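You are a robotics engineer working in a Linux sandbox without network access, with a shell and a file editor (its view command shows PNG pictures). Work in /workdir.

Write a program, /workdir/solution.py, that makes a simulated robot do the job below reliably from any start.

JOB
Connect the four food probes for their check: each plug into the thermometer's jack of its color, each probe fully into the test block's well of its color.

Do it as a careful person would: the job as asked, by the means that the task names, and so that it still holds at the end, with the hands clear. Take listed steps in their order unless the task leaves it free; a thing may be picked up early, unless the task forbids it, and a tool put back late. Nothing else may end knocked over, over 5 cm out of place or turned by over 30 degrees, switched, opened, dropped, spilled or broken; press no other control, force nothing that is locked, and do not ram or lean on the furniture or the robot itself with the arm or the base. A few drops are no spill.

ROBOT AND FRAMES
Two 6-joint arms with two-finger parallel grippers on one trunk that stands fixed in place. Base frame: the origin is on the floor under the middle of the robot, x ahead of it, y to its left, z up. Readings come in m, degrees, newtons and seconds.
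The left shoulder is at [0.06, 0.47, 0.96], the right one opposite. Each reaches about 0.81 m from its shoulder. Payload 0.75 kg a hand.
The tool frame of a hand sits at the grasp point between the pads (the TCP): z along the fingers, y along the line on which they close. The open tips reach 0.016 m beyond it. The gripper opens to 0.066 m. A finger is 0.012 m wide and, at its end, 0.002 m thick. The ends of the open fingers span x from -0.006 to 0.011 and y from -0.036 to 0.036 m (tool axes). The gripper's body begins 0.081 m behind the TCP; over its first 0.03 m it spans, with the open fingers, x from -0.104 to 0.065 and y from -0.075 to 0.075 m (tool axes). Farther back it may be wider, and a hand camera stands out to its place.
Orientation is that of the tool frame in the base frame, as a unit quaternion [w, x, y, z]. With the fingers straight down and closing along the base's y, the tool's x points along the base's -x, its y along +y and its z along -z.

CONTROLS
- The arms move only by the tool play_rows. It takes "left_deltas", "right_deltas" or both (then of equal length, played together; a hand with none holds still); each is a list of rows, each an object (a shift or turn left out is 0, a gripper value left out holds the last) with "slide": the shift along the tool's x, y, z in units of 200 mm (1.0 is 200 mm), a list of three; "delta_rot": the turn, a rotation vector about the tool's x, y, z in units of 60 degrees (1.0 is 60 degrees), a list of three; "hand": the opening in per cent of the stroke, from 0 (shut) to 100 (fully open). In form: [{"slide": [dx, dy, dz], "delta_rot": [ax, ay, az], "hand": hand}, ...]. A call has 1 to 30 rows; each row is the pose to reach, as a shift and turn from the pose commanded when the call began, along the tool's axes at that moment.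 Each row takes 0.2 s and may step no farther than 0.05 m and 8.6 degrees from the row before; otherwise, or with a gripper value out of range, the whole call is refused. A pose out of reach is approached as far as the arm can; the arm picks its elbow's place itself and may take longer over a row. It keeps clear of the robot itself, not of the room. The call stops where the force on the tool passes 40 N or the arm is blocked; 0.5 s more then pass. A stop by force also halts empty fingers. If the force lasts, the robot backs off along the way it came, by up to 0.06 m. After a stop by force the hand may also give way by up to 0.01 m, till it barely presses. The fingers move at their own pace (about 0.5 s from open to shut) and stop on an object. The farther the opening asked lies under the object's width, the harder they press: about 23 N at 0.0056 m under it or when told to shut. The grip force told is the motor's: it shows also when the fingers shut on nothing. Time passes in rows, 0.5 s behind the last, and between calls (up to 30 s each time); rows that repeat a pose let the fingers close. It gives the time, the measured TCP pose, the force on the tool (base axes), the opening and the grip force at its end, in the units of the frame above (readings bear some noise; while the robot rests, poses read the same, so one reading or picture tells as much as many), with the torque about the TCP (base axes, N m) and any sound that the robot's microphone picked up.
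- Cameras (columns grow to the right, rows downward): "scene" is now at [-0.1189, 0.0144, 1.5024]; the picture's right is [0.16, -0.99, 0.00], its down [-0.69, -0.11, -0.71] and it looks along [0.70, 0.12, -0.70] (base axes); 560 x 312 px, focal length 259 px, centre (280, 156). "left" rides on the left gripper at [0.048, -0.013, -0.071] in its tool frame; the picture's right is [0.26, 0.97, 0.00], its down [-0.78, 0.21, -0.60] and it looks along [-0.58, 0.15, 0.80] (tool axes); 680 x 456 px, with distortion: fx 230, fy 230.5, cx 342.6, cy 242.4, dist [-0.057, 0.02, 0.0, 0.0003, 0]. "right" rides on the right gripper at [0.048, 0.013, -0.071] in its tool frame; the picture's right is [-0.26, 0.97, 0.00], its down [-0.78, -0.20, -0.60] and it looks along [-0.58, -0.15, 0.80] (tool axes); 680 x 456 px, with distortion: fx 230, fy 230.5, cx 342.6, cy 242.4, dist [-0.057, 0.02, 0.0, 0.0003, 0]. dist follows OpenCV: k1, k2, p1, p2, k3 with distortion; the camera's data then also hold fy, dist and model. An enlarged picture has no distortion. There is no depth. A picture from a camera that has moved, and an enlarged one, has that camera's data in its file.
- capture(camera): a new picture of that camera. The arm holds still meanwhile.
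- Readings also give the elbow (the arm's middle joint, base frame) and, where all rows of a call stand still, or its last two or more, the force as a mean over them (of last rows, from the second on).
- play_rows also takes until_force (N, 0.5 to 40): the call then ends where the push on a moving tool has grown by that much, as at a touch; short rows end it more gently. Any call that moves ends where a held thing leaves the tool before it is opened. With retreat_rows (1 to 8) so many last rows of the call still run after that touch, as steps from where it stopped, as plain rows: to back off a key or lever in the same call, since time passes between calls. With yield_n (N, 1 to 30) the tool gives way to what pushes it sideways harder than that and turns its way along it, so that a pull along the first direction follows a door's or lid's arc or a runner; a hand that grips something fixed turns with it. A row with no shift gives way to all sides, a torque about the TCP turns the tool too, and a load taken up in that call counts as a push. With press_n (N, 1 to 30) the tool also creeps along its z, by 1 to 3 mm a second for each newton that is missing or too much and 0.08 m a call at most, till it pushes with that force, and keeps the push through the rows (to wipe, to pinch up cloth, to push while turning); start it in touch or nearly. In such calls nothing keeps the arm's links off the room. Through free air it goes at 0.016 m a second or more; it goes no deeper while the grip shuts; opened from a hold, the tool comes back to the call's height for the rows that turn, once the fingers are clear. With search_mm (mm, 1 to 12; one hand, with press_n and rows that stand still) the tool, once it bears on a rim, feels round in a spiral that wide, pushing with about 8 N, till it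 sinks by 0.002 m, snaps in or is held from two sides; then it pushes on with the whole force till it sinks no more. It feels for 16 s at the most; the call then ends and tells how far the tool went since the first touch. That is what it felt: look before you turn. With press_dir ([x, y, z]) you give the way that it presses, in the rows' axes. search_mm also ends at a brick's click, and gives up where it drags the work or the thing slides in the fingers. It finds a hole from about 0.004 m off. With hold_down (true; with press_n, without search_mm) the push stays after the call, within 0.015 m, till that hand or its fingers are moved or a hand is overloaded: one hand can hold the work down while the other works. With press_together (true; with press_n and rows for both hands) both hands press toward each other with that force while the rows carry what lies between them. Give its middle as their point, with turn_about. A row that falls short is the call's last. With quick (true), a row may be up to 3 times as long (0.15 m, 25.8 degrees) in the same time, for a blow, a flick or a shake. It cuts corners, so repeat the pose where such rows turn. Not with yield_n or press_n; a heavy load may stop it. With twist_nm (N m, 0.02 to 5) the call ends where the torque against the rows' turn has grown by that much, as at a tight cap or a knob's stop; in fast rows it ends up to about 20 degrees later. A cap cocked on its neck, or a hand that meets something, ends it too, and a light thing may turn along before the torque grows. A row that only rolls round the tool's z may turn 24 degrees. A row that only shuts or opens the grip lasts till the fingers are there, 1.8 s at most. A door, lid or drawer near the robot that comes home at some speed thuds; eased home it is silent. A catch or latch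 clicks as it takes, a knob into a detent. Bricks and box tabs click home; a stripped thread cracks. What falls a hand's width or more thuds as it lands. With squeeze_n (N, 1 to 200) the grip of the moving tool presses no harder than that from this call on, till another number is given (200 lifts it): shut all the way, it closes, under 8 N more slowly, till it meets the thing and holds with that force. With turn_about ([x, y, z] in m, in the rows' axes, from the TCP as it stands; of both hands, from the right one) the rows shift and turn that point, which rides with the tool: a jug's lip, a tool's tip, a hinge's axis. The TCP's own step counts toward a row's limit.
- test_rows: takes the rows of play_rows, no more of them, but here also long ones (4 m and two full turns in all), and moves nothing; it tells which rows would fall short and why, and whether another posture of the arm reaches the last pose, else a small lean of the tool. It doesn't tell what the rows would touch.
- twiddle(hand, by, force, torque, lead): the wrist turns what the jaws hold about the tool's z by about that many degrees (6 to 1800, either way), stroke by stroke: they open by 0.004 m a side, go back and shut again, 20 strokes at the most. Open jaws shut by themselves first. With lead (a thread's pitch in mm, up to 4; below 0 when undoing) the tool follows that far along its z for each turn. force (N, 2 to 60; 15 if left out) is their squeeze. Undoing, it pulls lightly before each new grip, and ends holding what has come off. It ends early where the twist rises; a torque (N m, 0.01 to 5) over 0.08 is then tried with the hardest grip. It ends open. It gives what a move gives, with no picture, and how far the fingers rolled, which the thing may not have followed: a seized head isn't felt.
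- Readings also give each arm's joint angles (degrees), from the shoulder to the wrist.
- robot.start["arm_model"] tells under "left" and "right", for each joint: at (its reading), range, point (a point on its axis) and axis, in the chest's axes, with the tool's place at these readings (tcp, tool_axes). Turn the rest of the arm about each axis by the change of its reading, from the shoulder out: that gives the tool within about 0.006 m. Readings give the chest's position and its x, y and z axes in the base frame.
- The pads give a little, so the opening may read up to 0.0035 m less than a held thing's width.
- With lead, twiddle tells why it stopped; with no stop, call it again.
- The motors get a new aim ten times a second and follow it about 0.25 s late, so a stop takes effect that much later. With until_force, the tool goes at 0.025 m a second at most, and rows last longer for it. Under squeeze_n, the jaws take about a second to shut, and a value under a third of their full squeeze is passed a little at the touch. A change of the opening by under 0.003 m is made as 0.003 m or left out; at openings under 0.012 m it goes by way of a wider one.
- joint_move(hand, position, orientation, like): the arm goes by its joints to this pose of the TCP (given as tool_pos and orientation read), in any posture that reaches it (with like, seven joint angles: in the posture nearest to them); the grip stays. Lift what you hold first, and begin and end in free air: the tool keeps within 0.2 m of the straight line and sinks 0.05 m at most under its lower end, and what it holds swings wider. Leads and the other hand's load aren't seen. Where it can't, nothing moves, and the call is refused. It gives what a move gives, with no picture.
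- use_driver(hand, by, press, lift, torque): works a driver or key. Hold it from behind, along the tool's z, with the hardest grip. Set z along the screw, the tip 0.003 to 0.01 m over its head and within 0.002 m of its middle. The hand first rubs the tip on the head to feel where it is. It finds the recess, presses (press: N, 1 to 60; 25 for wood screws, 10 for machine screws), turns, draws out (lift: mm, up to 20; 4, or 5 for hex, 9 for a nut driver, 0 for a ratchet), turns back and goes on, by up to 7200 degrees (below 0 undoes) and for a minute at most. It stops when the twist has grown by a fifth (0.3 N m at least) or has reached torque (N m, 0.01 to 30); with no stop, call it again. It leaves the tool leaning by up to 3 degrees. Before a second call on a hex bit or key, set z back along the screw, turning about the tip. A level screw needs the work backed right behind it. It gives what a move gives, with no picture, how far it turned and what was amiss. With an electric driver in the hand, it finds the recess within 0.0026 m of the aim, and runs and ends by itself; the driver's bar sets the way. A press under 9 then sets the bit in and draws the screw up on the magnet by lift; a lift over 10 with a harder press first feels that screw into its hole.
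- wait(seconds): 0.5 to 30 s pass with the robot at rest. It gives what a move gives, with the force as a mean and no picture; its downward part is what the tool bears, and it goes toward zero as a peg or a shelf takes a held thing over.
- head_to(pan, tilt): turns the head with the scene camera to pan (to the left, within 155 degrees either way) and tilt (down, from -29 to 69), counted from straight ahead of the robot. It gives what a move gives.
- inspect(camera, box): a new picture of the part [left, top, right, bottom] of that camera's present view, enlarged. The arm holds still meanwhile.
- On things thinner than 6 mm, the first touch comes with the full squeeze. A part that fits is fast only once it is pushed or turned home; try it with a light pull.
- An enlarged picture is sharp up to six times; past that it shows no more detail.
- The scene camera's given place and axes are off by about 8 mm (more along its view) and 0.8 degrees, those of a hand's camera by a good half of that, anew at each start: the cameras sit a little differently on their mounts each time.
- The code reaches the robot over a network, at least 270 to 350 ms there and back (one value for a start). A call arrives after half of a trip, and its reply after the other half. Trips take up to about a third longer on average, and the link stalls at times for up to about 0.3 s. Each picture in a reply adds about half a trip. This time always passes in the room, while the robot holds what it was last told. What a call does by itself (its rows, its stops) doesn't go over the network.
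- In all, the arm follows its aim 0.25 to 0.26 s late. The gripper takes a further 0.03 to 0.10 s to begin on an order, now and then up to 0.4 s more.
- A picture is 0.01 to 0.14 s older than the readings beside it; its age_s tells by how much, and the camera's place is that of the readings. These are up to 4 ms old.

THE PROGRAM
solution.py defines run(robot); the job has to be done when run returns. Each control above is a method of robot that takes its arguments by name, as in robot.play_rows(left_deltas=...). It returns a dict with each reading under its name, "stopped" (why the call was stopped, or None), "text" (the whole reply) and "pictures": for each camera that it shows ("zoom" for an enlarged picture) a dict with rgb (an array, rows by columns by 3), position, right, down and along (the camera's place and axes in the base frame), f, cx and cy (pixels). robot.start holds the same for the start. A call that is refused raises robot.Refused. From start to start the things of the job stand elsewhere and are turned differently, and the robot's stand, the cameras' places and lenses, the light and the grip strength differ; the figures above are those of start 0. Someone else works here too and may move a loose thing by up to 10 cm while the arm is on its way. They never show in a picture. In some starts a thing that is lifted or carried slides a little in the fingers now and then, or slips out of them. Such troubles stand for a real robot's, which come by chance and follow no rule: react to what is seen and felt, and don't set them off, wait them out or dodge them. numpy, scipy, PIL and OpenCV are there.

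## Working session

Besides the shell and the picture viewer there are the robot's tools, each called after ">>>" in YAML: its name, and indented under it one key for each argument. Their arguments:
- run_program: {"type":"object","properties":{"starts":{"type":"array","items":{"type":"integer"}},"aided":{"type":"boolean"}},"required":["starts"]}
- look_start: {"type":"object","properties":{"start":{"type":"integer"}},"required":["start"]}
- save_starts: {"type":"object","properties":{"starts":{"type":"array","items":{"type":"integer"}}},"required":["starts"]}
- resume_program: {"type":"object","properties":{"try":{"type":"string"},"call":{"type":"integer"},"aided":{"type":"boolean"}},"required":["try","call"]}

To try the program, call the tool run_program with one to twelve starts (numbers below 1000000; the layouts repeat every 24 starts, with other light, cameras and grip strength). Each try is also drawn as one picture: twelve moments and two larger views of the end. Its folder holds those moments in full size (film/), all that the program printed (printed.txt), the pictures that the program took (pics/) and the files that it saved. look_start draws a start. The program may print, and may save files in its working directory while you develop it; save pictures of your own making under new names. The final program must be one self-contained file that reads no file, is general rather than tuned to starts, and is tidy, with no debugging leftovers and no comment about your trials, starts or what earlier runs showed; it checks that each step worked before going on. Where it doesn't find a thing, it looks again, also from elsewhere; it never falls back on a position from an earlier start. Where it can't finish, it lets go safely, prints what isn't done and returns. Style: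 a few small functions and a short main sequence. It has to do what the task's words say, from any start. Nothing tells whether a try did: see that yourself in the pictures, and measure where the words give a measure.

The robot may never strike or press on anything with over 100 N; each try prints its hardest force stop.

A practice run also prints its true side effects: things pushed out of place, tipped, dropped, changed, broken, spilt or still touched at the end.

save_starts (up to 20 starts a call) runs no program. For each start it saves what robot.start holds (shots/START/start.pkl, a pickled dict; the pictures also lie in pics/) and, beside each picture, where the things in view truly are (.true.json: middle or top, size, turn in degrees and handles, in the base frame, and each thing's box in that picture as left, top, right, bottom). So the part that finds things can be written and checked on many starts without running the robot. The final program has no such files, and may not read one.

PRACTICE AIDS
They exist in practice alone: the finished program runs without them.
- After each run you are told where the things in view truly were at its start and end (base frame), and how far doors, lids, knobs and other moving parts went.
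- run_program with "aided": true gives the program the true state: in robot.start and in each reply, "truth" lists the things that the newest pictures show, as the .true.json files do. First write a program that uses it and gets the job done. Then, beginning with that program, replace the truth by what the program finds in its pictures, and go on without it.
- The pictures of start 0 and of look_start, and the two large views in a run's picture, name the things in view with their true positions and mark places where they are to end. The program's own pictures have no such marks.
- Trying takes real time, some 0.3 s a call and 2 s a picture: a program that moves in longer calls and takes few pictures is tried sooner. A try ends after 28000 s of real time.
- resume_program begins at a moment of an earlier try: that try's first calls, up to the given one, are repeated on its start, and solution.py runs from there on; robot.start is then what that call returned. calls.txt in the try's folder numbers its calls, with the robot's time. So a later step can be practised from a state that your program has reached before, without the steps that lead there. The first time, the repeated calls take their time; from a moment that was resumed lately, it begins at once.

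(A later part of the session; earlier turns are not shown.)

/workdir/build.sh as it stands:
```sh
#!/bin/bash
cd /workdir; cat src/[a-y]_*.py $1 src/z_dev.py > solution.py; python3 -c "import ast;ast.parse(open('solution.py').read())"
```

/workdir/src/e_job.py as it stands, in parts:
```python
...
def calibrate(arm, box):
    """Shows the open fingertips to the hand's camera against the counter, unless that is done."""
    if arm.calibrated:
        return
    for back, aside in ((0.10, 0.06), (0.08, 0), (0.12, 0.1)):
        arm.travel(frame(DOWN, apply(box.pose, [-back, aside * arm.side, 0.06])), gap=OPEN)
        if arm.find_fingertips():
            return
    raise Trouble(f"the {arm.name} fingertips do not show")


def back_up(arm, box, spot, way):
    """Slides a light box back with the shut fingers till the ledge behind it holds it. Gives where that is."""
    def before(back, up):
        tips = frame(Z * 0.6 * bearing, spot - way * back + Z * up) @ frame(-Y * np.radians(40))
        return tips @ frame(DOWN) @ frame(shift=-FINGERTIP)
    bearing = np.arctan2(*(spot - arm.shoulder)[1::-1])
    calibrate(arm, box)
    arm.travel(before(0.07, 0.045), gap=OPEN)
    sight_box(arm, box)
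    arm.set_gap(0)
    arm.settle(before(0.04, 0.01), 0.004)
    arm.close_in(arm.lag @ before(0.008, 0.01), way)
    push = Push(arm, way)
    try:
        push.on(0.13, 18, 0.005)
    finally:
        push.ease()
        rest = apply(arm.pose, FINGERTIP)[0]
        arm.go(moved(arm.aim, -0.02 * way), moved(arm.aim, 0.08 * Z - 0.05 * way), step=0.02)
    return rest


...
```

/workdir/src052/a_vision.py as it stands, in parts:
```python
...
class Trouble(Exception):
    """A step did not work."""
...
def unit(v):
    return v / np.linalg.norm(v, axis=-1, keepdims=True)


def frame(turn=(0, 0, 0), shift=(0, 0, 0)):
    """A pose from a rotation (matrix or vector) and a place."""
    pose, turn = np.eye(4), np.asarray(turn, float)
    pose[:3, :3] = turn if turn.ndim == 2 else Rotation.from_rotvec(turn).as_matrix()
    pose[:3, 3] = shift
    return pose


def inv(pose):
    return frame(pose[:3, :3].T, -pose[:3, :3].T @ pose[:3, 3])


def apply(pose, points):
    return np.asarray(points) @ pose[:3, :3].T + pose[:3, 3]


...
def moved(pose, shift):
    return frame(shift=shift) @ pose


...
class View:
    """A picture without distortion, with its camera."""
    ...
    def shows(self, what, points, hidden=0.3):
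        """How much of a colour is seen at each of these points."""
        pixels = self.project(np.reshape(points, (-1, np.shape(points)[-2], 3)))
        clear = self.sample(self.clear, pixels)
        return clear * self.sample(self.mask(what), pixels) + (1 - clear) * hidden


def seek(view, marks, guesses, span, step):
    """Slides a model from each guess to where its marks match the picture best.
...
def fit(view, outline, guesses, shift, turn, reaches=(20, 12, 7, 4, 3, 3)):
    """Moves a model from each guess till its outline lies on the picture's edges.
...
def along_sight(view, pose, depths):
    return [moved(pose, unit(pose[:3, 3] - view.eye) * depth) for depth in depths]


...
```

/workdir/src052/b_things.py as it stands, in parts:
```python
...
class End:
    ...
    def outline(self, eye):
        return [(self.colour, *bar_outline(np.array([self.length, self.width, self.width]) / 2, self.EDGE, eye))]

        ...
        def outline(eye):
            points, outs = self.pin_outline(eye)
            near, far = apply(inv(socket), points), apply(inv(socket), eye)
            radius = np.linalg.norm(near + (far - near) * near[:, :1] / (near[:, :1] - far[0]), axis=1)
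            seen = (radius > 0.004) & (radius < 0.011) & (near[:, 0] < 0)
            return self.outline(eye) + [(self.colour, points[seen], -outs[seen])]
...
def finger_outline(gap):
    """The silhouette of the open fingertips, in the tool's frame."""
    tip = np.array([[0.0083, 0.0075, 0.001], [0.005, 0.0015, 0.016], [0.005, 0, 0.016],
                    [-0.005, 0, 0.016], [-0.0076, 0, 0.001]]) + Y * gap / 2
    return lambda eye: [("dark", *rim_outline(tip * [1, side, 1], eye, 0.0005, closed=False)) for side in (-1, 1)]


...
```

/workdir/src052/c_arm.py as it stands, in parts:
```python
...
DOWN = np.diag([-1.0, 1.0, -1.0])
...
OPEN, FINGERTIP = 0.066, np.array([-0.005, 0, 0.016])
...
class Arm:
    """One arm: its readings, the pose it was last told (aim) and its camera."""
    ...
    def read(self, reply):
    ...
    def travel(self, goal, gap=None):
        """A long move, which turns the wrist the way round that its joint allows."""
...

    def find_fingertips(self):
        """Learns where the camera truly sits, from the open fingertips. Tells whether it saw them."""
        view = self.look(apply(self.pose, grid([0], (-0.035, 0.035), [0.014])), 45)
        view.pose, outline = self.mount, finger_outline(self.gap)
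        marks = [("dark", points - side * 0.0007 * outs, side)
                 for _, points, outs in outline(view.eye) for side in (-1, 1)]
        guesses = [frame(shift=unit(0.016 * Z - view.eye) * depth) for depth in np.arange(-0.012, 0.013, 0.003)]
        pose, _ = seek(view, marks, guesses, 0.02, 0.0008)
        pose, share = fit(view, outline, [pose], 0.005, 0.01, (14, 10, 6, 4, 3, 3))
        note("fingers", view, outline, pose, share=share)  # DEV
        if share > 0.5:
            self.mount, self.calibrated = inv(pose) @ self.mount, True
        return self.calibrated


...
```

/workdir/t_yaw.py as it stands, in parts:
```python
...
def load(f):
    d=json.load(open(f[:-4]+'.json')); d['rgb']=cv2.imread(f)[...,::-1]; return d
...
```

```bash
cd /workdir && cat src/a_vision.py src/b_things.py src/d_survey.py src/z_dev.py
```

```text
"""Connects four food probes: each plug into the thermometer, each probe into the test block.

The head camera finds the boxes and the loose ends of the leads. A hand then takes one end,
measures with its own camera how it holds it, lines it up with its socket and pushes till it snaps.
"""
import contextlib
import copy
import itertools

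import cv2
import numpy as np
from scipy.spatial.transform import Rotation

COLOURS = ("green", "red", "blue", "yellow")
X, Y, Z = np.eye(3)


class Trouble(Exception):
    """A step did not work."""


# Poses, as 4 x 4 matrices


def unit(v):
    return v / np.linalg.norm(v, axis=-1, keepdims=True)


def frame(turn=(0, 0, 0), shift=(0, 0, 0)):
    """A pose from a rotation (matrix or vector) and a place."""
    pose, turn = np.eye(4), np.asarray(turn, float)
    pose[:3, :3] = turn if turn.ndim == 2 else Rotation.from_rotvec(turn).as_matrix()
    pose[:3, 3] = shift
    return pose


def inv(pose):
    return frame(pose[:3, :3].T, -pose[:3, :3].T @ pose[:3, 3])


def apply(pose, points):
    return np.asarray(points) @ pose[:3, :3].T + pose[:3, 3]


def twist(pose):
    """Shift and rotation vector of a pose."""
    return np.r_[pose[:3, 3], Rotation.from_matrix(pose[:3, :3]).as_rotvec()]


def moved(pose, shift):
    return frame(shift=shift) @ pose


def turned(pose, turn, pivot=None):
    pivot = pose[:3, 3] if pivot is None else pivot
    return frame(turn, pivot) @ moved(pose, -pivot)


def heading(pose):
    return np.arctan2(pose[1, 0], pose[0, 0])


def levelled(pose):
    return frame(Z * heading(pose), pose[:3, 3])


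def turns(pose, span, step):
    """The pose, turned about the upright by up to so many degrees either way."""
    return [turned(pose, Z * np.radians(angle)) for angle in np.arange(-span, span + step / 2, step)]


def grid(*axes):
    return np.array(list(itertools.product(*axes)), float)


# Pictures


def ramp(v, low, high):
    return np.clip((v - low) / (high - low), 0, 1)


class View:
    """A picture without distortion, with its camera."""

    def __init__(self, pic):
        axes = np.c_[pic["right"], pic["down"], pic["along"]]
        self.pose = frame(Rotation.from_matrix(axes).as_matrix(), pic["position"])
        self.f, self.centre = pic["f"], np.array([pic["cx"], pic["cy"]]) - 0.5
        rgb = np.asarray(pic["rgb"], np.float32)
        self.rgb = cv2.GaussianBlur(rgb, (0, 0), 0.8)
        self.light = cv2.GaussianBlur((rgb / 255) ** 1.6, (0, 0), 0.8)
        self.size = np.array(rgb.shape[1::-1])
        self.clear = np.ones(rgb.shape[:2], np.float32)
        self.masks = {}

    @property
    def eye(self):
        return self.pose[:3, 3]

    def project(self, points):
        q = apply(inv(self.pose), points)
        return self.centre + self.f * q[..., :2] / np.maximum(q[..., 2:], 1e-3)

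    def at_height(self, pixels, height):
        """Where the rays of these pixels meet a level plane."""
        flat = (np.asarray(pixels) - self.centre) / self.f
        rays = np.concatenate([flat, np.ones_like(flat[..., :1])], -1) @ self.pose[:3, :3].T
        return self.eye + rays * (height - self.eye[2]) / rays[..., 2:]

    def without(self, solids):
        """The same view, blind where these convex solids stand in it."""
        view = copy.copy(self)
        view.clear = self.clear.copy()
        for corners in solids:
            hull = cv2.convexHull(self.project(corners).clip(-3e4, 3e4).round().astype(np.int32))
            cv2.fillConvexPoly(view.clear, hull, 0)
        return view

    def mask(self, what):
        """How much each pixel looks like one of the colours, any of them, or a dark thing, from 0 to 1."""
        if what not in self.masks:
            r, g, b = np.moveaxis(self.rgb, -1, 0)
            top = self.rgb.max(-1) + 12
            self.masks[what] = {
                "red": lambda: ramp((r - g - 1.5 * np.abs(g - b)) / top, 0.15, 0.35),
                "yellow": lambda: ramp((np.minimum(r, g) - b - 2 * np.maximum(g - r, 0)) / top, 0.29, 0.41),
                "green": lambda: ramp((g - np.maximum(r, b)) / top, 0.05, 0.2),
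                "blue": lambda: ramp((b - 0.5 * (r + g)) / top, 0.1, 0.28),
                "any": lambda: np.max([self.mask(colour) for colour in COLOURS], 0),
                "dark": lambda: 1 - ramp(np.log(top), np.log(40), np.log(160)),
            }[what]().astype(np.float32)
        return self.masks[what]

    def uncovered(self, colour):
        """The same view, with a colour filled in where leads of other colours lie over it."""
        view = copy.copy(self)
        others = np.max([self.mask(other) for other in COLOURS if other != colour], 0)
        cover = cv2.dilate(np.uint8(others > 0.4), np.ones((3, 3), np.uint8), iterations=2)
        filled = cv2.inpaint(np.uint8(255 * self.mask(colour)), cover, 3, cv2.INPAINT_TELEA)
        view.masks = {**self.masks, colour: np.maximum(self.mask(colour), filled / np.float32(255))}
        return view

    def sample(self, image, pixels):
        """The image's values at a table of pixels; 0 outside it."""
        pixels = np.asarray(pixels, np.float32)
        return cv2.remap(image, pixels[..., 0], pixels[..., 1], cv2.INTER_LINEAR)

    def shows(self, what, points, hidden=0.3):
        """How much of a colour is seen at each of these points."""
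        pixels = self.project(np.reshape(points, (-1, np.shape(points)[-2], 3)))
        clear = self.sample(self.clear, pixels)
        return clear * self.sample(self.mask(what), pixels) + (1 - clear) * hidden


def seek(view, marks, guesses, span, step):
    """Slides a model from each guess to where its marks match the picture best.

    marks lists (colour, points, weight). Gives the pose and its score, 1 being a full match.
    """
    line = np.arange(-span, span + step / 2, step)
    shifts, best, top = grid(line, line, [0])[:, None], None, -np.inf
    for guess in guesses:
        score = sum(weight * view.shows(what, apply(guess, points) + shifts).mean(1) for what, points, weight in marks)
        if score.max() > top:
            best, top = moved(guess, shifts[score.argmax(), 0]), score.max()
    return best, top


def find_edges(view, pixels, normals, what, reach):
    """For each outline point, how far along its normal the colour ends, and how plainly."""
    steps = np.arange(-reach - 4, reach + 5)
    lines = pixels[:, None] + normals[:, None] * steps[:, None]
    rgb, inside, clear = (view.sample(image, lines) for image in (view.light, view.mask(what), view.clear))
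    slope = np.linalg.norm(rgb[:, 5:-3] - rgb[:, 3:-5], axis=-1) / (rgb.max((1, 2))[:, None] + 0.02)
    drop = np.maximum(inside[:, :-8] + inside[:, 1:-7] - inside[:, 7:-1] - inside[:, 8:], 0) / 2
    drop *= clear[:, :-8] * clear[:, 8:]
    score = slope * drop * np.exp(-0.7 * (steps[4:-4] / reach) ** 2)
    best, row = score.argmax(1).clip(1, 2 * reach - 1), np.arange(len(score))
    a, b, c = (slope[row, best + i] for i in (-1, 0, 1))
    fine = np.clip((c - a) / (2 * np.maximum(2 * b - a - c, 1e-6)), -0.7, 0.7)
    return best - reach + fine, ramp(drop[row, best], 0.05, 0.4) * ramp(b, 0.01, 0.06), clear[:, reach + 4]


def fit_once(view, outline, guess, spread, reaches):
    pose = guess
    for reach in reaches:
        camera, found = inv(pose) @ view.pose, []
        for what, points, outs in outline(camera[:3, 3]):
            if len(points):
                normals = outs @ camera[:3, :2]
                gain = view.f / ((points - camera[:3, 3]) @ camera[:3, 2]) / np.linalg.norm(normals, axis=1)
                edges = find_edges(view, view.project(apply(pose, points)), unit(normals), what, reach)
                found.append((gain[:, None] * np.c_[outs, np.cross(points, outs)], *edges))
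        rows, gaps, plain, in_sight = (np.concatenate(column) for column in zip(*found))
        step, off = np.zeros(6), twist(inv(guess) @ pose)
        for scale in (0.6, 0.4, 0.3, 0.22, 0.22):
            w = plain / (1 + ((gaps - rows @ step) / (scale * reach + 0.2)) ** 2) ** 2 / (1 + 0.3 * reach) ** 2
            step = np.linalg.solve((rows.T * w) @ rows + np.diag(spread ** -2), (rows.T * w) @ gaps - off / spread ** 2)
        pose = pose @ frame(step[3:], step[:3])
    hits = np.sum((plain > 0.3) / (1 + ((gaps - rows @ step) / 1.5) ** 4))
    return pose, hits / max(in_sight.sum(), 60), hits


def fit(view, outline, guesses, shift, turn, reaches=(20, 12, 7, 4, 3, 3)):
    """Moves a model from each guess till its outline lies on the picture's edges.

    outline(eye) lists (colour, points, outward normals) in the model's frame; shift and turn say how
    unsure the guesses are. Gives the best pose and the share of the outline in sight that was found.
    """
    spread = np.r_[np.ones(3) * shift, np.ones(3) * turn]
    return max((fit_once(view, outline, guess, spread, reaches) for guess in guesses), key=lambda one: one[2])[:2]


def along_sight(view, pose, depths):
    return [moved(pose, unit(pose[:3, 3] - view.eye) * depth) for depth in depths]


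def rim_outline(corners, eye, step, closed=True):
    """Points along a chain of corners, with the outward normals as seen from the eye."""
    a, b = (corners, np.roll(corners, -1, 0)) if closed else (corners[:-1], corners[1:])
    counts = np.maximum(np.linalg.norm(b - a, axis=1) // step, 1).astype(int)
    share = np.concatenate([0.07 + 0.86 * (np.arange(n) + 0.5) / n for n in counts])[:, None]
    a, b = np.repeat(a, counts, 0), np.repeat(b, counts, 0)
    points = a + share * (b - a)
    outs = unit(np.cross(b - a, points - eye))
    return points, outs * np.sign(np.sum(outs * (points - corners.mean(0)), 1))[:, None]


def bar_outline(half, radius, eye, step=0.0007):
    """The same for the silhouette of a bar with rounded edges."""
    half, points, outs = np.subtract(half, radius), [], []
    for signs in grid(*[(-1, 0, 1)] * 3):
        if np.all(signs):
            p = signs * half
            across, a = unit(np.cross(p - eye, X)), np.arange(0, 2 * np.pi, 0.15)[:, None]
            out = np.cos(a) * across + np.sin(a) * np.cross(unit(p - eye), across)
        elif np.count_nonzero(signs) == 2:
            along = 1 - np.abs(signs)
            p = signs * half + np.outer(np.arange(-half @ along, half @ along, step), along)
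            out = unit(np.cross(along, p - eye))
            out = out * np.sign(out @ signs)[:, None]
        else:
            continue
        rim = np.all(out * signs >= 0, 1)
        points.append((p + radius * out)[rim])
        outs.append(out[rim])
    return np.vstack(points), np.vstack(outs)


def ring(radius, n):
    a = np.arange(n) * 2 * np.pi / n
    return radius * np.c_[0 * a, np.cos(a), np.sin(a)]


# The things of the job

COUNTER = 0.91


class End:
    """A plug or probe. Its frame lies in the middle of its body, with x along the pin."""

    SIZES = {"plug": (0.028, 0.013, 0.014), "probe": (0.050, 0.014, 0.045)}
    GRIPS = {"plug": (-0.005, -0.001, -0.008), "probe": (-0.005, 0.007, -0.016, 0.001, -0.011)}
    EDGE, PIN_RADIUS = 0.00175, 0.0017

    def __init__(self, kind, colour):
        self.kind, self.colour, self.name = kind, colour, f"{colour} {kind}"
        self.length, self.width, self.pin = self.SIZES[kind]
        front, half = self.length / 2, self.width / 2
        self.opening = self.width + 0.011
        self.tip, self.home = X * (front + self.pin), frame(shift=-X * front)
        self.body = grid((-front - 0.008, front + 0.001), *[(-half - 0.001, half + 0.001)] * 2)
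        self.needle = grid((front, self.tip[0] + 0.001), *[(-0.002, 0.002)] * 2)
        along, sides = np.linspace(-front + 0.001, front - 0.001, 8), np.linspace(-0.011, 0.011, 7)
        self.marks = [(colour, points, weight) for points, weight in (
            (grid(along, *[(0.002 - half, half - 0.002)] * 2), 0.8),
            (grid(-front - np.array([0.005, 0.009, 0.013, 0.017]), [0], [-0.001]), 0.2),
            (grid(along, (-0.016, 0.016), [0]), -0.3),
            (grid(front + np.array([0.008, 0.012, 0.016]), sides, [0]), -0.5),
            (grid(-front - np.array([0.011, 0.016]), (-0.007, 0.007), [0]), -0.2))]
        self.box, self.pose, self.failures = None, None, 0
        self.grips = []  # the places along it where the fingers can close
        self.balks = 0  # attempts in a row that did not get it off the counter
        self.mistaken = False  # it was not where the head saw it
        self.caught = True  # its lead may run under its box: every look so far showed it at the box's side
        self.short = None  # how far it has yet to go, once its pin is in the socket
        self.force = 0  # the thrust at which it snapped in; 0 till it has

    @property
    def socket(self):
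        return self.box.pose @ frame(shift=self.box.places[self.colour])

    def hinders(self, other, at):
        """Whether this end's pin lies where the fingers would close on a place along another end."""
        if self is other or self.short is not None or self.pose is None or other.pose is None:
            return False
        pin = apply(inv(other.pose) @ self.pose, np.linspace(X * self.length / 2, self.tip, 10))
        return bool(np.all(np.abs(pin - at * X)[:, :2] < (0.008, 0.018), 1).any())

    def outline(self, eye):
        return [(self.colour, *bar_outline(np.array([self.length, self.width, self.width]) / 2, self.EDGE, eye))]

    def pin_outline(self, eye):
        """The sides of the pin, as far as they show beyond the body."""
        across = unit(np.cross(X, self.tip - eye))
        axis = self.tip - np.outer(np.arange(0.002, self.pin, 0.0005), X)
        outs = np.repeat([across, -across], len(axis), 0)
        points = np.vstack([axis, axis]) + self.PIN_RADIUS * outs
        height = points[:, 2] + (eye[2] - points[:, 2]) * (points[:, 0] - self.length / 2) / (points[:, 0] - eye[0])
        seen = height > self.width / 2 + 0.001
        return points[seen], outs[seen]

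    def outline_before(self, socket):
        """The outline, and the pin where it shows against the coloured disc of a socket at this pose."""
        def outline(eye):
            points, outs = self.pin_outline(eye)
            near, far = apply(inv(socket), points), apply(inv(socket), eye)
            radius = np.linalg.norm(near + (far - near) * near[:, :1] / (near[:, :1] - far[0]), axis=1)
            seen = (radius > 0.004) & (radius < 0.011) & (near[:, 0] < 0)
            return self.outline(eye) + [(self.colour, points[seen], -outs[seen])]
        return outline


class Box:
    """The thermometer or the test block. Its frame lies amid the row of sockets, with x into the box."""

    PITCH, DISC, HEIGHT = 0.036, 0.01204, 0.03
    LABEL = np.array([[0.00535, -0.01373], [0.02185, -0.01373], [0.02185, 0.01373], [0.00535, 0.01373]])
    LABEL = np.c_[LABEL, np.full(4, 0.02613)]
    SPOTS = np.vstack([ring(0.008, 8), grid((0.009, 0.018), (-0.01, -0.004, 0.004, 0.01), [0.02613])])
    PLACES = np.outer(np.array([1.5, 0.5, -0.5, -1.5]) * PITCH, Y)
    GAPS = grid([0], np.arange(-2, 3) * PITCH, (-0.006, 0.006, 0.019))
    FLANKS = grid(np.arange(-0.004, 0.04, 0.001), (-0.1, -0.091, 0.091, 0.1), [-0.028])
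    CORNERS = grid((-0.002, 0.08), (-0.087, 0.087), (-0.027, 0.028))

    def __init__(self, order, pose):
        self.places, self.pose, self.free = dict(zip(order, self.PLACES)), pose, list(order)

    @classmethod
    def marks_of(cls, colour):
        return [(colour, cls.SPOTS, 1), (colour, ring(0.016, 8), -0.4)]

    def marks(self):
        return [(colour, points + at, weight / len(COLOURS))
                for colour, at in self.places.items() for _, points, weight in self.marks_of(colour)]

    def outline(self, origin=np.zeros(3)):
        """The rims of the coloured labels, and of the discs round the free sockets."""
        rims = [(colour, self.LABEL + at - origin) for colour, at in self.places.items()]
        rims += [(colour, ring(self.DISC, 72) + self.places[colour] - origin) for colour in self.free]
        return lambda eye: [(colour, *rim_outline(rim, eye, 0.001)) for colour, rim in rims]


def finger_outline(gap):
    """The silhouette of the open fingertips, in the tool's frame."""
    tip = np.array([[0.0083, 0.0075, 0.001], [0.005, 0.0015, 0.016], [0.005, 0, 0.016],
                    [-0.005, 0, 0.016], [-0.0076, 0, 0.001]]) + Y * gap / 2
    return lambda eye: [("dark", *rim_outline(tip * [1, side, 1], eye, 0.0005, closed=False)) for side in (-1, 1)]


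def finger_solids(gap):
    """The corners of the fingers, in the tool's frame."""
    pad = np.array([[-0.0053, -0.0002, 0.0163], [0.0053, -0.0002, 0.0163], [0.0175, 0.0057, -0.04],
                    [0.022, 0.0085, -0.058], [-0.019, 0.0066, -0.06]])
    back = pad + np.outer([0.002, 0.002, 0.025, 0.028, 0.028], Y)
    return [(np.vstack([pad, back]) + Y * gap / 2) * [1, side, 1] for side in (-1, 1)]


# The survey from the head


def take_overview(robot, pan):
    """Two enlarged pictures of the counter from the head camera, joined side by side."""
    robot.head_to(pan=pan, tilt=46)
    whole = View(robot.capture(camera="scene")["pictures"]["scene"])
    pixels = whole.project(grid((0.21, 0.69), (-0.58, 0.58), [COUNTER]))
    low, high = pixels.min(0), pixels.max(0)
    size = whole.size * min(np.max((high - low) / whole.size / [2, 1]), 0.5)
    left, top = np.clip((low + high) / 2 - size * [1, 0.5], 0, whole.size - size * [2, 1])
    tiles = [robot.inspect(camera="scene", box=[float(v) for v in (x, top, x + size[0], top + size[1])])
             for x in (left, left + size[0])]
    tiles = [tile["pictures"]["zoom"] for tile in tiles]
    return View({**tiles[0], "rgb": np.hstack([tile["rgb"] for tile in tiles])})


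def blobs(view, what, size, count):
    """The pixels where a patch of a colour stands out from what is round it, the plainest first."""
    amount = cv2.blur(view.mask(what) * view.clear, size) - cv2.blur(view.mask(what), (45, 45))
    for _ in range(count):
        _, top, _, pixel = cv2.minMaxLoc(amount)
        if top > 0.2:
            yield pixel
        cv2.ellipse(amount, (pixel, (2.5 * size[0], 2.5 * size[1]), 0), 0, -1)


def find_boxes(view, most_yaw):
    """The dark thermometer and the light block, by the kind of end that they take, with their order of colours."""
    marks = [("any", np.vstack([Box.SPOTS + at for at in Box.PLACES]), 1), ("any", Box.GAPS, -0.6)]
    guesses = [frame(Z * np.radians(yaw), [0.44, y, COUNTER + Box.HEIGHT])
               for yaw in range(-most_yaw, most_yaw + 1, 8) for y in np.arange(-0.375, 0.4, 0.25)]
    boxes = []
    for _ in range(2):
        pose, _ = seek(view, marks, guesses, 0.13, 0.005)
        pose, _ = seek(view, marks, turns(pose, 6, 2), 0.005, 0.001)
        seen = {colour: view.shows(colour, apply(pose, Box.SPOTS + Box.PLACES[:, None])).mean(1) for colour in COLOURS}
        order = max(itertools.permutations(COLOURS), key=lambda one: sum(seen[c][i] for i, c in enumerate(one)))
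        box = Box(order, pose)
        pose, _ = fit(view, box.outline(), [pose], [0.004, 0.004, 1e-5], [1e-4, 1e-4, 0.1], (4, 3, 3))
        pose = box.pose = levelled(pose)
        note("box", view, box.outline(), pose, score=_)  # DEV
        if min(seen[colour][i] for i, colour in enumerate(order)) < 0.3:
            return None
        boxes.append((np.median(view.shows("dark", apply(pose, Box.GAPS))), box))
        view = view.without([apply(pose, Box.CORNERS)])
    boxes.sort(key=lambda pair: pair[0])
    return {"probe": boxes[0][1], "plug": boxes[1][1]}


def check_sockets(view, ends, boxes):
    """Sees whether the ends that were put in their sockets are still there."""
    middle = grid((-0.012, -0.008, -0.004), (-0.003, 0.003), [0])
    for end in ends:
        end.box, end.pose = boxes[end.kind], None
        if end.short is not None:
            pose = end.socket @ end.home @ frame(shift=-X * end.short)
            _, score = seek(view, [(end.colour, middle, 1)], [pose], 0.004, 0.002)
            note("seated", view, end.outline, pose, score=score)  # DEV
            if score > 0.5:
                end.pose = pose
                end.box.free.remove(end.colour)
            else:
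                end.short = None


def find_end(view, end):
    """Where a loose end fits the picture best, and by how much the fit is better than it has to be."""
    height = COUNTER + end.width / 2
    spots = [view.at_height(pixel, height) for pixel in blobs(view, end.colour, (11, 9), 8)]
    guesses = [frame(Z * np.radians(yaw), spot) for spot in spots for yaw in range(0, 360, 15)]
    if not guesses:
        return None, 0
    pose, _ = seek(view, end.marks, guesses, 0.018, 0.003)
    pose, score = seek(view, end.marks, turns(pose, 12, 3), 0.004, 0.001)
    note(end.name, view, end.outline, pose, score=score)  # DEV
    return pose, score - 0.68 + 0.03 * end.failures


def find_in_turn(view, ends):
    """Finds ends one after the other, each where no earlier one lies. Gives their poses and total merit."""
    poses, total = {}, 0
    for end in ends:
        pose, merit = find_end(view, end)
        if merit > 0:
            poses[end], total = pose, total + merit
            view = view.without([apply(pose, end.body)])
    return poses, total


def find_ends(view, ends):
    """Looks before the boxes for the ends whose place is not known."""
    boxes = {end.box for end in ends}
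    back = max(box.pose[0, 3] for box in boxes) + 0.08
    view = view.without([apply(box.pose, Box.CORNERS) for box in boxes] + [grid((back, 2), (-2, 2), [COUNTER])]
                        + [apply(end.pose, end.body) for end in ends if end.pose is not None])
    for colour in COLOURS:
        orders = itertools.permutations(end for end in ends if end.colour == colour and end.pose is None)
        bare = view.uncovered(colour)
        poses, _ = max((find_in_turn(bare, order) for order in orders), key=lambda one: one[1])
        for end, pose in poses.items():
            end.pose = pose


import pickle
np.set_printoptions(precision=4, suppress=True, linewidth=200)
LOG, NOTES = [], []
def mm(T):
    t = twist(T); return f"{np.round(t[:3]*1e3,1)} {np.round(np.degrees(t[3:]),1)}"
def note(tag, view=None, outline=None, pose=None, **data):
    pts = None
    if outline is not None:
        pts = np.vstack([view.project(apply(pose, p)) for _, p, _ in outline((inv(pose) @ view.pose)[:3, 3])]).astype(np.float32)
    NOTES.append(dict(call=len(LOG), tag=tag, pts=pts, pose=pose, clear=None if view is None else np.packbits(view.clear > .5), shape=None if view is None else view.clear.shape, **data))
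def say(*a):
    NOTES.append(dict(call=len(LOG), tag='say', text=' '.join(str(x) for x in a)))
class Recorder:
    def __init__(s, robot):
        s.robot, s.start, s.Refused = robot, robot.start, robot.Refused
    def __getattr__(s, name):
        def call(**k):
            r = getattr(s.robot, name)(**k)
            LOG.append((name, k, {**r, 'pictures': {n: {a: b for a, b in p.items() if a != 'rgb'} for n, p in r.get('pictures', {}).items()}}))
            return r
        return call
_run = run
def run(robot):
    try:
        _run(Recorder(robot))
    finally:
        pickle.dump((LOG, NOTES, {**robot.start, 'pictures': {n: {a: b for a, b in p.items() if a != 'rgb'} for n, p in robot.start['pictures'].items()}}), open('log.pkl', 'wb'))
```

```bash
cd /workdir && cat t_fing.py; ls dev runs | tail -40
```

```text
exec(open('dev/lib.py').read())
cases=[]
for f in sorted(glob.glob('/workdir/runs/*/log.pkl')):
    run=f.split('/')[-2]
    if int(run[:3])<20: continue
    L,N,S=pickle.load(open(f,'rb'))
    for n in N:
        if n['tag']=='fingers' and 'pictures' in S:
            c=n['call']; name=L[c-1][1]['camera']
            gap=[r[name+'_finger_gap'] for _,_,r in L[:c] if name+'_finger_gap' in r][-1]
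            pic=dict(L[c-1][2]['pictures']['zoom']); 
            cases.append(dict(run=run,call=c,name=name,gap=gap,pic=pic,file=picfile(run,L,c),share=n['share'],S={k:v for k,v in S.items() if k!='truth'}))
pickle.dump(cases,open('dev/fing2.pkl','wb'))
sh=np.array([c['share'] for c in cases]); print(len(sh),np.histogram(sh,np.arange(0,1.05,.05))[0])
print([(c['run'],c['name'],round(c['share'],2)) for c in cases if c['share']<.8])
045_start291
046_start291
047_start207
047_start291
047_start315
047_start339
047_start363
047_start387
048_start480
048_start481
048_start482
048_start483
048_start484
048_start485
048_start486
048_start487
048_start488
048_start489
048_start490
048_start491
050_start488
051_start104
051_start152
051_start175
051_start176
051_start487
051_start488
052_start483
053_start492
053_start493
053_start494
053_start495
053_start496
053_start497
053_start498
053_start499
053_start500
053_start501
053_start502
053_start503
```

```bash
cd /workdir && cat dev/lib.py; cat > t_fing3.py <<'EOF'
exec(open('dev/lib.py').read())
import time
cases=pickle.load(open('dev/fing2.pkl','rb'))
seen={}
cs=[]
for c in cases:
    k=(c['run'],c['name']); seen[k]=seen.get(k,0)+1
    if seen[k]<=3: cs.append(c)
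print(len(cs))
class R: pass
def do(c, multi):
    S=c['S']; r=R(); 
    S=dict(S); S['pictures']={n:{**p,'rgb':np.zeros((4,4,3))} for n,p in S['pictures'].items()}
    r.start=S
    arm=Arm(r,c['name']); arm.gap=c['gap']
    pic=dict(c['pic']); pic['rgb']=np.array(Image.open(c['file']).convert('RGB'))
    view=View(pic)
    view.pose, outline = arm.mount, finger_outline(arm.gap)
    marks = [("dark", points - side * 0.0007 * outs, side)
             for _, points, outs in outline(view.eye) for side in (-1, 1)]
    guesses = [frame(shift=unit(0.016 * Z - view.eye) * depth) for depth in np.arange(-0.012, 0.013, 0.003)]
    if multi==0:
        pose, _ = seek(view, marks, guesses, 0.02, 0.0008)
        gs=[pose]
    elif multi==1:
        pose, _ = seek(view, marks, guesses, 0.02, 0.0008)
        gs=[moved(pose, unit(apply(pose,0.016*Z)-view.eye)*d) for d in (0,-0.004,0.004)]
    else:
        gs=[seek(view, marks, [g], 0.02, 0.0008)[0] for g in guesses]
    pose, share = fit(view, outline, gs, 0.005, 0.01, (14, 10, 6, 4, 3, 3))
    return pose, share
for c in cs:
    out=[do(c,m) for m in (0,1,2)]
    d=[np.linalg.norm(o[0][:3,3]-out[0][0][:3,3])*1e3 for o in out]
    if min(o[1] for o in out)<.76 or max(d)>0.6:
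        print(c['run'],c['name'],[round(o[1],2) for o in out],np.round(d,1))
EOF
time python3 t_fing3.py
```

```text
import glob, json, sys, pickle
src=''.join(open(f).read() for f in sorted(glob.glob('/workdir/src/[a-y]_*.py')))
NOTES=[]
def note(tag,view=None,outline=None,pose=None,**k): NOTES.append(dict(tag=tag,view=view,outline=outline,pose=pose,**k))
def say(*a): pass
exec(src)
exec(open('/workdir/dev/util.py').read())
def pic(run,n,cam='zoom'):
    j=json.load(open(f'/workdir/runs/{run}/pics/{n:03d}_{cam}.json'))
    j['rgb']=cv2.imread(f'/workdir/runs/{run}/pics/{n:03d}_{cam}.png')[:,:,::-1]
    return j
def picfile(run,L,n):
    fs=sorted(f for f in glob.glob(f'/workdir/runs/{run}/pics/*.png') if not f.split('/')[-1].startswith('000')); fs.sort(key=lambda f:int(f.split('/')[-1].split('_')[0]))
    k=sum(len(r['pictures']) for _,_,r in L[:n-1])
    return fs[k]
def logpic(run,L,n,cam='zoom'):
    j=dict(L[n-1][2]['pictures'][cam]); j['rgb']=cv2.imread(picfile(run,L,n))[:,:,::-1]
    return j
def overview(run):
    L,N,S=load(run)
    ns=[i+1 for i,(n,k,r) in enumerate(L) if n=='inspect' and k['camera']=='scene'][:2]
    t=[logpic(run,L,n) for n in ns]
    T={}
    for r in [S]+[L[n-1][2] for n in [ns[0]-1]+ns]:
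        T.update({x['name']:x for x in r.get('truth',[])})
    return View({**t[0],'rgb':np.hstack([x['rgb'] for x in t])}),T
def bgr(v): return np.ascontiguousarray(v.rgb.clip(0,255).astype(np.uint8)[:,:,::-1])
def notepic(run,L,n,gain=1.0):
    """picture of a note with its outline"""
    k=max(i+1 for i in range(n['call']) if L[i][2]['pictures'])
    im=cv2.imread(picfile(run,L,k)); im=(255*(im/255)**gain).astype(np.uint8)
    if n['pts'] is not None:
        for u in n['pts'][::2]:
            if abs(u).max()<3000: cv2.circle(im,(int(u[0]*16),int(u[1]*16)),12,(255,0,255),-1,cv2.LINE_AA,4)
    txt=f"{n['call']} {n['tag']} "+' '.join(f'{k}={v:.2f}' if isinstance(v,(float,np.floating)) else f'{k}={v}' for k,v in n.items() if k not in ('call','tag','pts','pose','clear','shape') and not isinstance(v,np.ndarray))
    cv2.putText(im,txt,(3,20),0,0.7,(0,0,0),4); cv2.putText(im,txt,(3,20),0,0.7,(255,255,0),2)
    return im
def plot(series,w=400,h=300,title=''):
    im=np.full((h,w,3),255,np.uint8); A=np.vstack([np.c_[x,y] for x,y in series]); lo,hi=A.min(0),A.max(0); sp=np.maximum(hi-lo,1e-9)
    f=lambda p:(int(30+(p[0]-lo[0])/sp[0]*(w-40)),int(h-20-(p[1]-lo[1])/sp[1]*(h-40)))
    cv2.line(im,f((lo[0],0)),f((hi[0],0)),(200,200,200)); cv2.line(im,f((0,lo[1])),f((0,hi[1])),(200,200,200))
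    for (x,y),c in zip(series,itertools.cycle([(255,0,0),(0,150,0),(0,0,255),(0,150,200),(150,0,150),(0,0,0)])):
        for p in zip(x,y): cv2.circle(im,f(p),2,c,-1)
    cv2.putText(im,f'{title} x {lo[0]:.3g}..{hi[0]:.3g} y {lo[1]:.3g}..{hi[1]:.3g}',(3,12),0,0.4,(0,0,0),1)
    return im

def true_end(T,kind,col):
    e=End(kind,col); c=np.array(T[e.name]['centre']); ends=np.array(T[col+' lead']['corners'])
    p=ends[np.argmin(np.linalg.norm(ends-c,axis=1))]; d=c-p
    return frame([0,0,np.arctan2(d[1],d[0])],p)@frame(shift=[e.length/2+.008,0,0])
def true_box(T,kind):
    t=T['bench thermometer' if kind=='plug' else 'test block']; return frame([0,0,np.radians(t['yaw']+90)],t['centre'])@frame(shift=[-0.039,0,0.002])
223Traceback (most recent call last):
  File "/workdir/t_fing3.py", line 33, in <module>
    out=[do(c,m) for m in (0,1,2)]
         ~~^^^^^
  File "/workdir/t_fing3.py", line 16, in do
    pic=dict(c['pic']); pic['rgb']=np.array(Image.open(c['file']).convert('RGB'))
                                            ^^^^^
NameError: name 'Image' is not defined

real	0m0.468s
user	0m0.549s
sys	0m0.075s
```

```bash
cd /workdir && sed -i "s/np.array(Image.open(c\['file'\]).convert('RGB'))/cv2.imread(c['file'])[:,:,::-1]/" t_fing3.py && time python3 t_fing3.py
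```

```text
223Traceback (most recent call last):
  File "/workdir/t_fing3.py", line 33, in <module>
    out=[do(c,m) for m in (0,1,2)]
         ~~^^^^^
  File "/workdir/t_fing3.py", line 15, in do
    arm=Arm(r,c['name']); arm.gap=c['gap']
  File "<string>", line 397, in __init__
KeyError: 'right'

real	0m37.866s
user	0m33.176s
sys	0m8.082s
```

```bash
cd /workdir && sed -i "s/    if seen\[k\]<=3: cs.append(c)/    if seen[k]<=3 and c['name'] in c['S']['pictures']: cs.append(c)/" t_fing3.py && time python3 t_fing3.py
```

```text
219
037_start154 left [np.float64(0.75), np.float64(0.75), np.float64(0.75)] [0. 0. 0.]
039_start162 right [np.float64(0.76), np.float64(0.76), np.float64(0.76)] [0. 0. 0.]
053_start500 left [np.float64(0.64), np.float64(0.9), np.float64(0.64)] [0.  2.8 0.3]
real	5m48.751s
user	4m56.951s
sys	1m18.312s
```

```bash
cd /workdir && python3 - <<'EOF'
import re
p='src/c_arm.py'; s=open(p).read()
s=s.replace('''    def find_fingertips(self):
        """Learns where the camera truly sits, from the open fingertips. Tells whether it saw them."""''','''    def find_fingertips(self, least):
        """Learns where the camera truly sits, if at least this share of the open fingertips' outline shows."""''')
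s=s.replace('''        pose, share = fit(view, outline, [pose], 0.005, 0.01, (14, 10, 6, 4, 3, 3))
''','''        guesses = along_sight(view, pose, (0, -0.004, 0.004))
        pose, share = fit(view, outline, guesses, 0.005, 0.01, (14, 10, 6, 4, 3, 3))
''')
s=s.replace('''        if share > 0.5:
            self.mount, self.calibrated = inv(pose) @ self.mount, True
        return self.calibrated
''','''        if share > least:
            self.mount, self.calibrated = inv(pose) @ self.mount, True
''')
open(p,'w').write(s)
p='src/e_job.py'; s=open(p).read()
old=s[s.index('    if arm.calibrated:\n        return\n'):s.index('def back_up')]
new='''    for back, aside, least in ((0.10, 0.06, 0.7), (0.08, 0, 0.7), (0.12, 0.1, 0.5)):
        if not arm.calibrated:
            arm.travel(frame(DOWN, apply(box.pose, [-back, aside * arm.side, 0.06])), gap=OPEN)
            arm.find_fingertips(least)
    if not arm.calibrated:
        raise Trouble(f"the {arm.name} fingertips do not show")


'''
s=s.replace(old,new)
open(p,'w').write(s)
EOF
sed -i "s/gs=\[moved(pose, unit(apply(pose,0.016\*Z)-view.eye)\*d) for d in (0,-0.004,0.004)\]/gs=along_sight(view,pose,(0,-0.004,0.004))/; s/for m in (0,1,2)\]/for m in (0,1)]/; s/^for c in cs:/for c in cs[-60:]:/" t_fing3.py; time python3 t_fing3.py; grep -n "def calibrate" -A 10 src/e_job.py
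python3 - <<'EOF'
import pickle,glob
for f in sorted(glob.glob('/workdir/runs/053*/log.pkl')):
    L,N,S=pickle.load(open(f,'rb'))
    t=[n['text'] for n in N if n['tag']=='say']
    print(f.split('/')[-2], len(L), 'miss',sum(x.startswith('miss') for x in t),'ease',sum(x.startswith('ease') for x in t),[x[8:] for x in t if x.startswith('TROUBLE')])
EOF
```

```text
219
053_start500 left [np.float64(0.64), np.float64(0.9)] [0.  2.8]
163:def calibrate(arm, box):
164-    """Shows the open fingertips to the hand's camera against the counter, unless that is done."""
165-    for back, aside, least in ((0.10, 0.06, 0.7), (0.08, 0, 0.7), (0.12, 0.1, 0.5)):
166-        if not arm.calibrated:
167-            arm.travel(frame(DOWN, apply(box.pose, [-back, aside * arm.side, 0.06])), gap=OPEN)
168-            arm.find_fingertips(least)
169-    if not arm.calibrated:
170-        raise Trouble(f"the {arm.name} fingertips do not show")
171-
172-
173-def back_up(arm, box, spot, way):
053_start492 422 miss 17 ease 11 []
053_start493 414 miss 8 ease 10 ["blue plug something lies in the fingers' way"]
053_start494 386 miss 8 ease 10 []
053_start495 416 miss 12 ease 12 []
053_start496 417 miss 11 ease 10 ["green plug the left hand can't reach the socket with this hold"]
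053_start497 403 miss 9 ease 10 []
053_start498 403 miss 12 ease 11 []
053_start499 407 miss 11 ease 10 []
053_start500 734 miss 42 ease 24 ['blue plug its pin does not find the hole', 'blue plug it does not sit well in the fingers', 'yellow plug it does not sit well in the fingers']
053_start501 404 miss 11 ease 10 []
053_start502 404 miss 10 ease 10 []
053_start503 424 miss 11 ease 11 ['yellow probe it did not go fully home']
real	1m2.791s
user	0m52.527s
sys	0m15.453s
```

```bash
cd /workdir && ./build.sh && cp -r src src054
```

```text
(no output)
```

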